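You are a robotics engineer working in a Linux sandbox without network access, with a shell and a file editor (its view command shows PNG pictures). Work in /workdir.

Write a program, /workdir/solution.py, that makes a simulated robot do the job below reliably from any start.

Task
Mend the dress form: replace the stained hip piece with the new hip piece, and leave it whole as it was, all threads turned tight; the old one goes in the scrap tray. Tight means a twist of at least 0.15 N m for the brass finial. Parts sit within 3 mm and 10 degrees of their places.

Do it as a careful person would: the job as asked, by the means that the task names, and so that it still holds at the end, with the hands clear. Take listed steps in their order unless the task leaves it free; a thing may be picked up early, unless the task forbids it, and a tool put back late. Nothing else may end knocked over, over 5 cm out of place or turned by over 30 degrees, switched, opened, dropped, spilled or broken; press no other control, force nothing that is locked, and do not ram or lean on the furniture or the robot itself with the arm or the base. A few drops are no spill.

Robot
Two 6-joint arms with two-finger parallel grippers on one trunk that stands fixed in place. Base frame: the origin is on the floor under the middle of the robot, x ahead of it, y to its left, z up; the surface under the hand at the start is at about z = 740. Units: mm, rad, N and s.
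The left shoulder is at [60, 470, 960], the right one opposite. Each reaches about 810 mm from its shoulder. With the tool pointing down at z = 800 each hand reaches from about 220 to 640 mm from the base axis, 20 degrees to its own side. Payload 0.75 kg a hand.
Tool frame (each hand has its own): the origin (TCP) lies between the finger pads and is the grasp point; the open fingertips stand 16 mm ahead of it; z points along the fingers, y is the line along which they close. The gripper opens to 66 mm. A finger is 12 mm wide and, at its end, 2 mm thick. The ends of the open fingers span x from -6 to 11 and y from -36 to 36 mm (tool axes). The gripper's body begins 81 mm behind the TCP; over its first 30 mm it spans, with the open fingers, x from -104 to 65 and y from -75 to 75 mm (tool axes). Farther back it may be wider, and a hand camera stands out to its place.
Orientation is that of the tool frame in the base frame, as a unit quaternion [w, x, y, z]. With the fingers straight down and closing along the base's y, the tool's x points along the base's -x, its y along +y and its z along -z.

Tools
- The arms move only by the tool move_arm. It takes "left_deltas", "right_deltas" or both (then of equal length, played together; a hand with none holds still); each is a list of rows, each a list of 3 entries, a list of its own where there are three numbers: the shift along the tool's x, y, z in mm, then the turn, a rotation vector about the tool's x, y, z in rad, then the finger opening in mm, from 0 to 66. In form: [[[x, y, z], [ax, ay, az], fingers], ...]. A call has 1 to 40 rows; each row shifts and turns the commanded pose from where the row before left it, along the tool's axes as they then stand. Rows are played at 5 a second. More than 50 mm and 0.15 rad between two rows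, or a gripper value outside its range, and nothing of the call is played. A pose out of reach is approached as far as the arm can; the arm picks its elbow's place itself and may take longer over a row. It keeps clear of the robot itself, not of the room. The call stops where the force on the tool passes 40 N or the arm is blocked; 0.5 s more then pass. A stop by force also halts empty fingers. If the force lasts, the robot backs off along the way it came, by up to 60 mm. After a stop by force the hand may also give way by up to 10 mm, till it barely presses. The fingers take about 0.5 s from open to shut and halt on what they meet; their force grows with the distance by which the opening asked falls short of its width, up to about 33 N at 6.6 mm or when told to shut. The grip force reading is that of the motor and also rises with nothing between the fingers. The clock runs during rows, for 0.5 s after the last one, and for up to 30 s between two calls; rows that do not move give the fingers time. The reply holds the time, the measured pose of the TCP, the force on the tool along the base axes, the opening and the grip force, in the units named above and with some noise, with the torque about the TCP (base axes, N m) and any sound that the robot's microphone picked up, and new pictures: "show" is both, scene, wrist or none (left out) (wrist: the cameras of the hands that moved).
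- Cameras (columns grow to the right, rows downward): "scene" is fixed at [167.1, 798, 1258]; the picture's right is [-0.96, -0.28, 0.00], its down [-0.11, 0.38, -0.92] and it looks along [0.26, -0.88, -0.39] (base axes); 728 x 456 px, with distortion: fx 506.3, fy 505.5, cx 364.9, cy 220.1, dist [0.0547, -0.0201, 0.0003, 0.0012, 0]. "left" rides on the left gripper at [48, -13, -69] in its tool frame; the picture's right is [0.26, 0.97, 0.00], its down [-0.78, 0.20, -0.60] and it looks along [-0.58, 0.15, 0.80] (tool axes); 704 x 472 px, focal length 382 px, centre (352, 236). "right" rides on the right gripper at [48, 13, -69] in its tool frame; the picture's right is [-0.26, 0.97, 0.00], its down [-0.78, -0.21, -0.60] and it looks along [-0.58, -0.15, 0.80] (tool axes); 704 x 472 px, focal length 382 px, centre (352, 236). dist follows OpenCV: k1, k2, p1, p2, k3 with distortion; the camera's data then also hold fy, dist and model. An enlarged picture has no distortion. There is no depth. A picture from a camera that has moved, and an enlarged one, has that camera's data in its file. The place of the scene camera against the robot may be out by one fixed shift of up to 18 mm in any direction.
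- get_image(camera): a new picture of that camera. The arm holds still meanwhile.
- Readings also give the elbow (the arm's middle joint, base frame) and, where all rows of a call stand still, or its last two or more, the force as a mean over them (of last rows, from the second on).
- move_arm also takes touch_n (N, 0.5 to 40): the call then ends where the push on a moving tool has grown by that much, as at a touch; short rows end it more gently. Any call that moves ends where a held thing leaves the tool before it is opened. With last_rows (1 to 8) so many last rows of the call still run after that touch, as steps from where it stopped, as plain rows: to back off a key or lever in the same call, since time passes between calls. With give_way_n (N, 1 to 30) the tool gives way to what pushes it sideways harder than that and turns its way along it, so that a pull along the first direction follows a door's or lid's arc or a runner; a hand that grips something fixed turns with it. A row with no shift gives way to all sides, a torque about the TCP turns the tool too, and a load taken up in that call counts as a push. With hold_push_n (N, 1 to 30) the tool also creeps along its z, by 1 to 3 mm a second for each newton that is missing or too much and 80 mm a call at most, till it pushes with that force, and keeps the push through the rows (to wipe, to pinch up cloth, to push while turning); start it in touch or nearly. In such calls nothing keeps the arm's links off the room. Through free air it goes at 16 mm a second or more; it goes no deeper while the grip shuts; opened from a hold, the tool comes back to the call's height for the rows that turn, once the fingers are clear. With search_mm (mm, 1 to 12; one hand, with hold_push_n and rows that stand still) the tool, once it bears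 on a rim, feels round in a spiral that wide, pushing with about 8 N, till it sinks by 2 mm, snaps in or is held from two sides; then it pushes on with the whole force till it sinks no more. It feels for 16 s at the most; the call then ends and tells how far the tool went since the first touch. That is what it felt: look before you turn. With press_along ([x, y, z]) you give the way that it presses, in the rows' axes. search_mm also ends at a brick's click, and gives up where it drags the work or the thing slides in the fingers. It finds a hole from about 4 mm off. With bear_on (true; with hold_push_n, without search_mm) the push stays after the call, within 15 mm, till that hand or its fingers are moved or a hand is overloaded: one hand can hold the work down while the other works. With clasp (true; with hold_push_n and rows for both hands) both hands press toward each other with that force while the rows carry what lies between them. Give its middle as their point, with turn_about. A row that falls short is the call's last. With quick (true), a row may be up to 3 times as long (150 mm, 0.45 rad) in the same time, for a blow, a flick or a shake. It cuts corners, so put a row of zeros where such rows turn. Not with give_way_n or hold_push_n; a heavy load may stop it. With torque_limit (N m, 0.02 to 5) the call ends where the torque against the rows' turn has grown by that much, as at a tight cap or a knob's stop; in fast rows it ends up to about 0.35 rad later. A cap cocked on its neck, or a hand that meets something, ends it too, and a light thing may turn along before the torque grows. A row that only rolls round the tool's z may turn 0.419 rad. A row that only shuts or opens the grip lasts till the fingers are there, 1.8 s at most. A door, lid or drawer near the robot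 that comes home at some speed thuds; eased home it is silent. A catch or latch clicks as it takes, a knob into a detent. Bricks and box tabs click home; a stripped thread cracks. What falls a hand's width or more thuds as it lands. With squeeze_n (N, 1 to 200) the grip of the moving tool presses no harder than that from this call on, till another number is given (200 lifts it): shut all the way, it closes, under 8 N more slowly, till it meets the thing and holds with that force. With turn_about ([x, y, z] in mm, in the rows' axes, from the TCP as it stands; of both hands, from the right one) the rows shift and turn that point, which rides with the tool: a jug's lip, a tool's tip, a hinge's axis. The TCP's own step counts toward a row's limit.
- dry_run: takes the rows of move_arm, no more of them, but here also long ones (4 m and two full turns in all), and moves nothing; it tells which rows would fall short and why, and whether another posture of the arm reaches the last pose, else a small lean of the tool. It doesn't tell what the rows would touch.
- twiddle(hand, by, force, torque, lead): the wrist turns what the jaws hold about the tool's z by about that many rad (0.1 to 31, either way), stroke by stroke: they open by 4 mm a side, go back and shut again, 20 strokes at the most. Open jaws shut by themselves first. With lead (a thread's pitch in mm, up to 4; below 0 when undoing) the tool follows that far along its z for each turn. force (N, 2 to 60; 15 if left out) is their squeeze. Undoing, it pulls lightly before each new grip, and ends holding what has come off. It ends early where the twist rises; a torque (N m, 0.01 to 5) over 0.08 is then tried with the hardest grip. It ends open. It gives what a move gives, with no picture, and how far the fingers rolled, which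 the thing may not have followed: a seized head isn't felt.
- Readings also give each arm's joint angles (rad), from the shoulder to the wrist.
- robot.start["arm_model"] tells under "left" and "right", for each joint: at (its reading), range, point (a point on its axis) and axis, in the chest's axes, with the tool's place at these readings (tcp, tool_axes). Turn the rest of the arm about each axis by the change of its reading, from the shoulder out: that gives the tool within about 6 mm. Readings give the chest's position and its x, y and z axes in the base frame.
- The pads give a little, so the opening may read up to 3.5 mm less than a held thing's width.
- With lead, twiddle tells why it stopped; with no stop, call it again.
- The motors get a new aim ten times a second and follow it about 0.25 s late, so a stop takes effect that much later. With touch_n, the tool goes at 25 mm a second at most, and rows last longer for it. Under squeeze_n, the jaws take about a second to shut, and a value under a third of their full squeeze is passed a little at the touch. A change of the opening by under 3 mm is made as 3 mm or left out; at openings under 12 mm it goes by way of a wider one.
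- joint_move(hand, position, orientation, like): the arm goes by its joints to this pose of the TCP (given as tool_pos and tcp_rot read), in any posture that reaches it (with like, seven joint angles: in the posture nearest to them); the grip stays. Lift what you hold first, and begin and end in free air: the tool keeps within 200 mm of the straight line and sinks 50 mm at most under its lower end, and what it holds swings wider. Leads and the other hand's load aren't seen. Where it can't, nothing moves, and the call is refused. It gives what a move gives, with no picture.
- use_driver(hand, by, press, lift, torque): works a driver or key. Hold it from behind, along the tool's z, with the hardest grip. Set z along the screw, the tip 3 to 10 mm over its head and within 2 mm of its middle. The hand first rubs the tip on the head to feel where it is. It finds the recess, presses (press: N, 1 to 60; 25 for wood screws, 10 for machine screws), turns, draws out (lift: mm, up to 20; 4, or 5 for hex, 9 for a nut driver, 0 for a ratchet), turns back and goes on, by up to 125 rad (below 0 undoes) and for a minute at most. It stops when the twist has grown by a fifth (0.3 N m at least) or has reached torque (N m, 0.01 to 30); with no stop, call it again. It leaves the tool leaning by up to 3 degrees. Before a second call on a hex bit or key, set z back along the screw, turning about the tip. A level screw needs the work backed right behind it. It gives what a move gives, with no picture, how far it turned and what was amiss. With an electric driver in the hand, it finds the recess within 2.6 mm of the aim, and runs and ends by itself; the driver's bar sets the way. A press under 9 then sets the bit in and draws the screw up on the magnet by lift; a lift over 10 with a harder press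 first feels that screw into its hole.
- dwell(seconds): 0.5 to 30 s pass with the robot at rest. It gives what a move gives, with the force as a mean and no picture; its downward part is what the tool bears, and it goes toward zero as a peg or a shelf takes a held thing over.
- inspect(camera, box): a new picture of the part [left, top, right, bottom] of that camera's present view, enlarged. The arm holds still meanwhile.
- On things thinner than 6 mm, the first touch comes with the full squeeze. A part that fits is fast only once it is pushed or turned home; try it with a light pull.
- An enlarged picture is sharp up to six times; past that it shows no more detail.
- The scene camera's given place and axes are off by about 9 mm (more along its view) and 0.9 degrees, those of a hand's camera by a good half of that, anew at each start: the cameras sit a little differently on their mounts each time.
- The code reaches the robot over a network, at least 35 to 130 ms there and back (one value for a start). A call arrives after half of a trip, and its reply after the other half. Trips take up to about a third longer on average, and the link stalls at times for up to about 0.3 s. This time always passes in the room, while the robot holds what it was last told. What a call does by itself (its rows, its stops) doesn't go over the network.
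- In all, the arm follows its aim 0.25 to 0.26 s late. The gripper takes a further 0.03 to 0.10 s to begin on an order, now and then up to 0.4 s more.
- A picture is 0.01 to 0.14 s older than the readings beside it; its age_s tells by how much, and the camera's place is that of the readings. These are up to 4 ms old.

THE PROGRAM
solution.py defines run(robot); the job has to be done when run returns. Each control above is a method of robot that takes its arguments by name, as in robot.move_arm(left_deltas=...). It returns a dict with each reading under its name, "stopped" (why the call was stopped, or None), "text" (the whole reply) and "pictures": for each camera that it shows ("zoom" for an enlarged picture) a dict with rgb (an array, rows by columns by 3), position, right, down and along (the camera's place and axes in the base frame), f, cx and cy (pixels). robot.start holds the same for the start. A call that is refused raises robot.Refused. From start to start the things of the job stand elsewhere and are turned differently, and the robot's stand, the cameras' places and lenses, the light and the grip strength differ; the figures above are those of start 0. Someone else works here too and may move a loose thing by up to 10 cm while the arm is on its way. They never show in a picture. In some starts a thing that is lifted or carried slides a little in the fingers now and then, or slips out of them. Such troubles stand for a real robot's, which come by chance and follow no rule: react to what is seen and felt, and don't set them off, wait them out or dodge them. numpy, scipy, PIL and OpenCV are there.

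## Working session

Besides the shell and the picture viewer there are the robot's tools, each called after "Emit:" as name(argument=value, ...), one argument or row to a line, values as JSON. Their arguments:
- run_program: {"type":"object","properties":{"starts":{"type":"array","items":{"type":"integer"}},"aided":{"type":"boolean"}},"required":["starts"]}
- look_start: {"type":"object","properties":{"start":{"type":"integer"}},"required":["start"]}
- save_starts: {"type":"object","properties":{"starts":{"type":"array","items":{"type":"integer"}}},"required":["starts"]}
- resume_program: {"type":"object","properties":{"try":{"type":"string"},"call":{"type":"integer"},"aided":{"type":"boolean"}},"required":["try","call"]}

Start 0 reads:
time_s: 0.0
left_tool_pos: [294.9, 197.9, 1136.0]
left_tcp_rot: [-0.005, 0.0, 1.0, 0.008]
left_force: [0.2, 0.6, -0.7]
left_wrist_torque: [-0.01, 0.0, -0.02]
left_opening: 66.0
left_grasp_force: 0.0
left_joint angles: [0.86, 0.047, 0.0, 1.257, -0.003, 1.857, 0.859]
left_elbow: [107.9, 413.8, 1257.0]
right_tool_pos: [282.1, -60.2, 1097.5]
right_tcp_rot: [-0.005, -0.005, 1.0, -0.009]
right_force: [0.4, -0.2, -0.1]
right_wrist_torque: [0.03, 0.0, -0.02]
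right_opening: 66.0
right_grasp_force: 0.1
right_joint angles: [1.073, 0.456, 0.0, 0.798, 0.002, 1.909, 1.065]
right_elbow: [147.8, -307.2, 1202.9]
chest position: [-0.0, -0.2, 960.2]
chest axes: [[1.0, 0.0, 0.0], [0.0, 1.0, 0.0], [0.0, 0.0, 1.0]]
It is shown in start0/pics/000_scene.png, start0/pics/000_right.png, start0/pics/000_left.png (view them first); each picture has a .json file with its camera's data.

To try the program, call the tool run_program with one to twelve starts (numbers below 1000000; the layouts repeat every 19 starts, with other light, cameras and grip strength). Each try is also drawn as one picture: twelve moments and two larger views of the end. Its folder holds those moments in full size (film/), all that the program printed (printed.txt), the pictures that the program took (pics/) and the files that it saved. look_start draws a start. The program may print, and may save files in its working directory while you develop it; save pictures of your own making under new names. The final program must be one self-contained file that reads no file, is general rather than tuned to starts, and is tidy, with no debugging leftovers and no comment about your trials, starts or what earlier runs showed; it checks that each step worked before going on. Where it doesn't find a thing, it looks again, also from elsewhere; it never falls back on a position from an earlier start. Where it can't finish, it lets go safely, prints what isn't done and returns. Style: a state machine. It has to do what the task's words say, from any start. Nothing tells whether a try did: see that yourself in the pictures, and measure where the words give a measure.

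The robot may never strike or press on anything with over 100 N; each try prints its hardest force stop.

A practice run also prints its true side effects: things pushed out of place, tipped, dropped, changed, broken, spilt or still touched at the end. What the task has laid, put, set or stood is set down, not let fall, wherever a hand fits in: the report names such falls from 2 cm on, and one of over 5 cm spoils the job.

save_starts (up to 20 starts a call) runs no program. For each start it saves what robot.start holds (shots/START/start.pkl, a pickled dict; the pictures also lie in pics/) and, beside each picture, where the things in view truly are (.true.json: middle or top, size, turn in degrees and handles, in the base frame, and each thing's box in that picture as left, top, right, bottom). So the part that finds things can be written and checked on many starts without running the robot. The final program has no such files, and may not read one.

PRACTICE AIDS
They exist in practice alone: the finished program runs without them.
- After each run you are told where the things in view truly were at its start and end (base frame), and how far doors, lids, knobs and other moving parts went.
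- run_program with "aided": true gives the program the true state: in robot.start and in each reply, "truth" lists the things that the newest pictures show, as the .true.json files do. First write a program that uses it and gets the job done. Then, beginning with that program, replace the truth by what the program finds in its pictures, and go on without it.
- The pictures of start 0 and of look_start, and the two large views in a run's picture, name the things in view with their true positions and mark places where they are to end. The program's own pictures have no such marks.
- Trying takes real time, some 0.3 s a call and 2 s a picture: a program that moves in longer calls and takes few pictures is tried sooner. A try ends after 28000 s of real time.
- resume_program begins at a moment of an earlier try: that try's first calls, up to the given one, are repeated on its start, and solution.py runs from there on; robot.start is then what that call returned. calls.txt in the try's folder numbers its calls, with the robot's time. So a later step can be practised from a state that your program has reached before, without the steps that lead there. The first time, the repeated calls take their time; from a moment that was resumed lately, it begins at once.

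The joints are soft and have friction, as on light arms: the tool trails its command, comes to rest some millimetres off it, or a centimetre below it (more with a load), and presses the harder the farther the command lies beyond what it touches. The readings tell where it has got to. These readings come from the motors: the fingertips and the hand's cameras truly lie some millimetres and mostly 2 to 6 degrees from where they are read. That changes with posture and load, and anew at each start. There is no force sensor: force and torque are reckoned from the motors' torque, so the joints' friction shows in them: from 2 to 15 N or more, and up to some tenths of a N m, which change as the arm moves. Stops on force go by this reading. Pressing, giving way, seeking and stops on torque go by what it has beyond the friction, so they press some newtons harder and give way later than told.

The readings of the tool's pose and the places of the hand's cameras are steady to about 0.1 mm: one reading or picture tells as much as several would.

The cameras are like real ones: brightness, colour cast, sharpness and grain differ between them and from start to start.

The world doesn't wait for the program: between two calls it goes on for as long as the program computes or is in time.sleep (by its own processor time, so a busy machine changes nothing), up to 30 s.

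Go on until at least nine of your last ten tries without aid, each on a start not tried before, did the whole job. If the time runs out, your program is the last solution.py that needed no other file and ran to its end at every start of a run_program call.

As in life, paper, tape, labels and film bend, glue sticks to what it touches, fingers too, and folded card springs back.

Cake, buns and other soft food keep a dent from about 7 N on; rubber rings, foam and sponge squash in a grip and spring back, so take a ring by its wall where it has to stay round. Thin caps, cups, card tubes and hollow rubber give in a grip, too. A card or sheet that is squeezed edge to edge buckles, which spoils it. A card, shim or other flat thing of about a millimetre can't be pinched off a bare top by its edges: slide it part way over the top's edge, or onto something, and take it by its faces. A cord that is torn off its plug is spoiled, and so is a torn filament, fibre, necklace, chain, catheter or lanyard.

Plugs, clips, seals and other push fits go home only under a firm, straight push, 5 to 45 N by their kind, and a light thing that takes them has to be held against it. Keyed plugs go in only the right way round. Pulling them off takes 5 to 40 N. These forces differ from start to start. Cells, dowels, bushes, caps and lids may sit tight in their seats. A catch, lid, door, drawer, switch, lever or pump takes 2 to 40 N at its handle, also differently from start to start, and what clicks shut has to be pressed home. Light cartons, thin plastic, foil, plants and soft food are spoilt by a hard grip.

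```bash
cd /workdir; ls -laR . | head -50; cat start0/pics/*.json; nproc; free -g; python3 -c "import cv2, scipy, numpy; print(cv2.__version__, scipy.__version__, numpy.__version__)"; python3 --version
```

```text
.:
total 16
drwxr-xr-x  4 agent agent 4096 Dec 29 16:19 .
drwxr-xr-x 22 root  root  4096 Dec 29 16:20 ..
drwxr-xr-x  2 agent agent 4096 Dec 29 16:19 pics
drwxr-xr-x  3 agent agent 4096 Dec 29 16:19 start0

./pics:
total 8
drwxr-xr-x 2 agent agent 4096 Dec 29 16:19 .
drwxr-xr-x 4 agent agent 4096 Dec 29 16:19 ..

./start0:
total 12
drwxr-xr-x 3 agent agent 4096 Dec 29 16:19 .
drwxr-xr-x 4 agent agent 4096 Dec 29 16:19 ..
drwxr-xr-x 2 agent agent 4096 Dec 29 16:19 pics

./start0/pics:
total 1404
drwxr-xr-x 2 agent agent   4096 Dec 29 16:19 .
drwxr-xr-x 3 agent agent   4096 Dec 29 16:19 ..
-rw-r--r-- 1 agent agent    195 Jan  1  1970 000_left.json
-rw-r--r-- 1 agent agent 436713 Jan  1  1970 000_left.png
-rw-r--r-- 1 agent agent    198 Jan  1  1970 000_right.json
-rw-r--r-- 1 agent agent 507309 Jan  1  1970 000_right.png
-rw-r--r-- 1 agent agent    271 Jan  1  1970 000_scene.json
-rw-r--r-- 1 agent agent 467886 Jan  1  1970 000_scene.png
{"position": [248.3, 184.0, 1206.5], "right": [-0.2551, 0.9667, 0.0178], "down": [0.782, 0.1954, 0.5918], "along": [0.5686, 0.1649, -0.8059], "f": 382.0, "cx": 352.0, "cy": 236.0, "age_s": 0.017}{"position": [235.1, -47.2, 1167.2], "right": [0.2469, 0.9688, -0.0207], "down": [0.7845, -0.1873, 0.5912], "along": [0.5689, -0.1622, -0.8062], "f": 382.0, "cx": 352.0, "cy": 236.0, "age_s": 0.019}{"position": [167.1, 798.0, 1258.0], "right": [-0.9596, -0.2814, 0.0], "down": [-0.11, 0.375, -0.9205], "along": [0.259, -0.8833, -0.3908], "f": 506.3, "cx": 364.9, "cy": 220.1, "fy": 505.5, "dist": [0.0547, -0.0201, 0.0003, 0.0012, 0], "model":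 "radial", "age_s": 0.077}2
               total        used        free      shared  buff/cache   available
Mem:               3           0           3           0           0           3
Swap:              0           0           0
4.12.0 1.16.1 2.3.5
Python 3.13.15
```

View /workdir/start0/pics/000_scene.png

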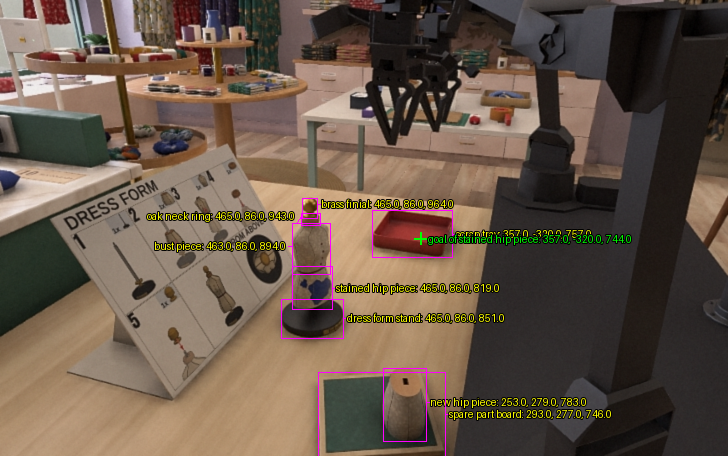

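View /workdir/start0/pics/000_right.png

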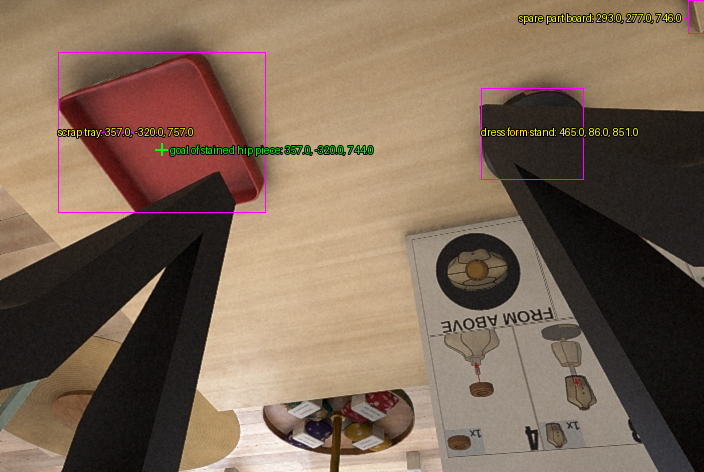

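View /workdir/start0/pics/000_left.png

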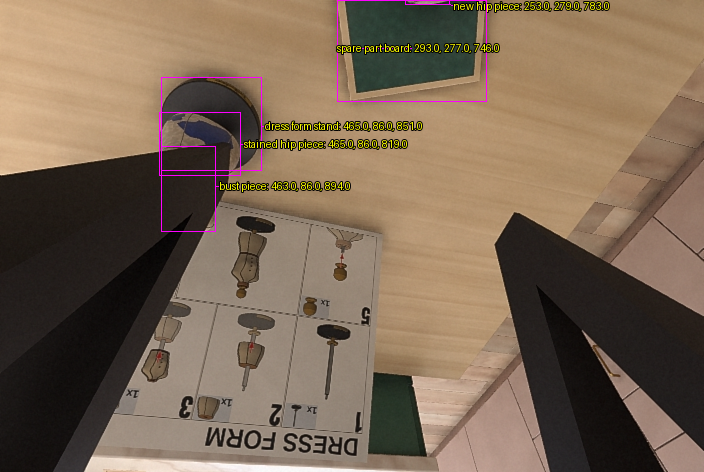

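Emit:
save_starts(
  starts=[0,1,2,3,4,5,6,7,8,9,10,11,12,13,14,15,16,17,18],
)

```text
shots/0: start.pkl, pics/000_scene.true.json, pics/000_right.true.json, pics/000_left.true.json
shots/1: start.pkl, pics/000_scene.true.json, pics/000_right.true.json, pics/000_left.true.json
shots/2: start.pkl, pics/000_scene.true.json, pics/000_right.true.json, pics/000_left.true.json
shots/3: start.pkl, pics/000_scene.true.json, pics/000_right.true.json, pics/000_left.true.json
shots/4: start.pkl, pics/000_scene.true.json, pics/000_right.true.json, pics/000_left.true.json
shots/5: start.pkl, pics/000_scene.true.json, pics/000_right.true.json, pics/000_left.true.json
shots/6: start.pkl, pics/000_scene.true.json, pics/000_right.true.json, pics/000_left.true.json
shots/7: start.pkl, pics/000_scene.true.json, pics/000_right.true.json, pics/000_left.true.json
shots/8: start.pkl, pics/000_scene.true.json, pics/000_right.true.json, pics/000_left.true.json
shots/9: start.pkl, pics/000_scene.true.json, pics/000_right.true.json, pics/000_left.true.json
shots/10: start.pkl, pics/000_scene.true.json, pics/000_right.true.json, pics/000_left.true.json
shots/11: start.pkl, pics/000_scene.true.json, pics/000_right.true.json, pics/000_left.true.json
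shots/12: start.pkl, pics/000_scene.true.json, pics/000_right.true.json, pics/000_left.true.json
shots/13: start.pkl, pics/000_scene.true.json, pics/000_right.true.json, pics/000_left.true.json
shots/14: start.pkl, pics/000_scene.true.json, pics/000_right.true.json, pics/000_left.true.json
shots/15: start.pkl, pics/000_scene.true.json, pics/000_right.true.json, pics/000_left.true.json
shots/16: start.pkl, pics/000_scene.true.json, pics/000_right.true.json, pics/000_left.true.json
shots/17: start.pkl, pics/000_scene.true.json, pics/000_right.true.json, pics/000_left.true.json
shots/18: start.pkl, pics/000_scene.true.json, pics/000_right.true.json, pics/000_left.true.json
```

```bash
cd /workdir; ls shots/0 shots/0/pics; cat shots/0/pics/000_scene.true.json; echo; python3 -c "
import pickle
s=pickle.load(open('shots/0/start.pkl','rb'))
for k,v in s.items():
    if k=='pictures':
        for c,p in v.items(): print(c,{a:(b if a!='rgb' else b.shape) for a,b in p.items()})
    else: print(k,repr(v))
"
```

```text
shots/0:
pics
start.pkl

shots/0/pics:
000_left.json
000_left.png
000_left.true.json
000_right.json
000_right.png
000_right.true.json
000_scene.json
000_scene.png
000_scene.true.json
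{"time_s": 0.0, "things": [{"name": "dress form stand", "centre": [465.0, 86.0, 851.0], "size": [112.0, 112.0, 221.0], "yaw": -110.0, "tilt": 0, "foot_top_z": [740.0, 961.0], "box": [281, 299, 343, 338]}, {"name": "new hip piece", "centre": [253.0, 279.0, 783.0], "size": [81.0, 56.0, 62.0], "yaw": -70.0, "tilt": 0, "foot_top_z": [752.0, 814.0], "box": [383, 368, 426, 441]}, {"name": "bust piece", "centre": [463.0, 86.0, 894.0], "size": [74.0, 47.0, 88.0], "yaw": -110.0, "tilt": 0, "foot_top_z": [850.0, 938.0], "box": [292, 223, 330, 274]}, {"name": "oak neck ring", "centre": [465.0, 86.0, 943.0], "size": [31.0, 31.0, 10.0], "yaw": -110.0, "tilt": 0, "foot_top_z": [938.0, 948.0], "box": [301, 213, 320, 225]}, {"name": "brass finial", "centre": [465.0, 86.0, 964.0], "size": [25.0, 25.0, 32.0], "yaw": -110.0, "tilt": 0, "foot_top_z": [948.0, 980.0], "box": [302, 198, 317, 218]}, {"name": "stained hip piece", "centre": [465.0, 86.0, 819.0], "size": [81.0, 56.0, 62.0], "yaw": -110.0, "tilt": 0, "foot_top_z": [788.0, 850.0], "box": [292, 266, 332, 309]}, {"name": "form scrap", "top": [357.0, -320.0, 744.0], "size": [164.0, 164.0], "yaw": -91.0}, {"name": "spare part board", "centre": [293.0, 277.0, 746.0], "size": [150.0, 160.0, 12.0], "yaw": -68.0, "tilt": 0, "foot_top_z": [740.0, 752.0], "box": [318, 372, 445, 459]}, {"name": "scrap tray", "centre": [357.0, -320.0, 757.0], "size": [170.0, 170.0, 35.0], "yaw": -91.0, "tilt": 0, "foot_top_z": [740.0, 775.0], "box": [372, 210, 452, 257]}]}
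stopped None
text 'time_s: 0.0\nleft_tool_pos: [294.9, 197.9, 1136.0]\nleft_tcp_rot: [-0.005, 0.0, 1.0, 0.008]\nleft_force: [0.2, 0.6, -0.7]\nleft_wrist_torque: [-0.01, 0.0, -0.02]\nleft_opening: 66.0\nleft_grasp_force: 0.0\nleft_joint angles: [0.86, 0.047, 0.0, 1.257, -0.003, 1.857, 0.859]\nleft_elbow: [107.9, 413.8, 1257.0]\nright_tool_pos: [282.1, -60.2, 1097.5]\nright_tcp_rot: [-0.005, -0.005, 1.0, -0.009]\nright_force: [0.4, -0.2, -0.1]\nright_wrist_torque: [0.03, 0.0, -0.02]\nright_opening: 66.0\nright_grasp_force: 0.1\nright_joint angles: [1.073, 0.456, 0.0, 0.798, 0.002, 1.909, 1.065]\nright_elbow: [147.8, -307.2, 1202.9]\nchest position: [-0.0, -0.2, 960.2]\nchest axes: [[1.0, 0.0, 0.0], [0.0, 1.0, 0.0], [0.0, 0.0, 1.0]]'
time_s 0.0
left_tool_pos [294.9, 197.9, 1136.0]
left_tcp_rot [-0.005, 0.0, 1.0, 0.008]
left_force [0.2, 0.6, -0.7]
left_wrist_torque [-0.01, 0.0, -0.02]
left_opening 66.0
left_grasp_force 0.0
left_joint angles [0.86, 0.047, 0.0, 1.257, -0.003, 1.857, 0.859]
left_elbow [107.9, 413.8, 1257.0]
right_tool_pos [282.1, -60.2, 1097.5]
right_tcp_rot [-0.005, -0.005, 1.0, -0.009]
right_force [0.4, -0.2, -0.1]
right_wrist_torque [0.03, 0.0, -0.02]
right_opening 66.0
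right_grasp_force 0.1
right_joint angles [1.073, 0.456, 0.0, 0.798, 0.002, 1.909, 1.065]
right_elbow [147.8, -307.2, 1202.9]
chest position [-0.0, -0.2, 960.2]
chest axes [[1.0, 0.0, 0.0], [0.0, 1.0, 0.0], [0.0, 0.0, 1.0]]
scene {'position': array([ 167.1,  798. , 1258. ]), 'right': array([-0.9596, -0.2814,  0.    ]), 'down': array([-0.11  ,  0.375 , -0.9205]), 'along': array([ 0.259 , -0.8833, -0.3908]), 'f': 506.3, 'cx': 364.9, 'cy': 220.1, 'fy': 505.5, 'dist': array([ 0.0547, -0.0201,  0.0003,  0.0012,  0.    ]), 'model': 'radial', 'age_s': 0.077, 'rgb': (456, 728, 3)}
right {'position': array([ 235.1,  -47.2, 1167.2]), 'right': array([ 0.2469,  0.9688, -0.0207]), 'down': array([ 0.7845, -0.1873,  0.5912]), 'along': array([ 0.5689, -0.1622, -0.8062]), 'f': 382.0, 'cx': 352.0, 'cy': 236.0, 'age_s': 0.019, 'rgb': (472, 704, 3)}
left {'position': array([ 248.3,  184. , 1206.5]), 'right': array([-0.2551,  0.9667,  0.0178]), 'down': array([0.782 , 0.1954, 0.5918]), 'along': array([ 0.5686,  0.1649, -0.8059]), 'f': 382.0, 'cx': 352.0, 'cy': 236.0, 'age_s': 0.017, 'rgb': (472, 704, 3)}
arm_model {'left': {'at': [0.86045, 0.04765, 0.00017, 1.25699, -0.00262, 1.85616, 0.85818], 'range': [[-3.05433, 3.05433], [-1.81514, 1.22173], [0.0, 0.0], [0.03491, 3.10669], [-3.05433, 3.05433], [-1.8326, 2.19911], [-3.05433, 3.05433]], 'point': [[60.0, 470.0, -48.1], [60.0, 470.0, 0.0], [60.0, 470.0, 0.0], [108.1, 414.1, 296.8], [233.9, 267.8, 349.4], [296.9, 194.7, 375.7], [295.7, 196.4, 271.0]], 'axis': [[0.0, 0.0, -1.0], [0.7581, 0.6521, 0.0], [0.0, 0.0, 0.0], [0.7581, 0.6521, 0.0], [-0.6292, 0.7314, -0.263], [0.7577, 0.6527, 0.0025], [0.0107, -0.0162, 0.9998]], 'slides': [False, False, False, False, False, False, False], 'tcp': [294.8, 197.9, 176.0], 'tool_axes': [[-1.0, 0.0007, 0.0099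], [0.0008, 0.9999, 0.0162], [-0.0099, 0.0162, -0.9998]]}, 'right': {'at': [1.07338, 0.45483, 0.0, 0.79831, 0.00209, 1.90974, 1.06413], 'range': [[-3.05433, 3.05433], [-1.81514, 1.22173], [0.0, 0.0], [0.03491, 3.10669], [-3.05433, 3.05433], [-1.8326, 2.19911], [-3.05433, 3.05433]], 'point': [[60.0, -470.0, -48.0], [60.0, -470.0, 0.0], [60.0, -470.0, 0.0], [148.4, -307.2, 243.3], [239.1, -140.2, 305.8], [284.4, -56.7, 337.1], [283.1, -58.6, 232.3]], 'axis': [[0.0, 0.0, 1.0], [-0.8788, 0.4771, 0.0], [0.0, 0.0, 0.0], [-0.8788, 0.4771, 0.0], [0.4533, 0.8349, 0.3124], [-0.8792, 0.4765, 0.0021], [-0.0119, -0.0177, -0.9998]], 'slides': [False, False, False, False, False, False, False], 'tcp': [282.1, -60.2, 137.4], 'tool_axes': [[-0.9999, -0.0091, 0.0113], [-0.0093, 0.9998, -0.0176], [-0.0111, -0.0177, -0.9998]]}}
```

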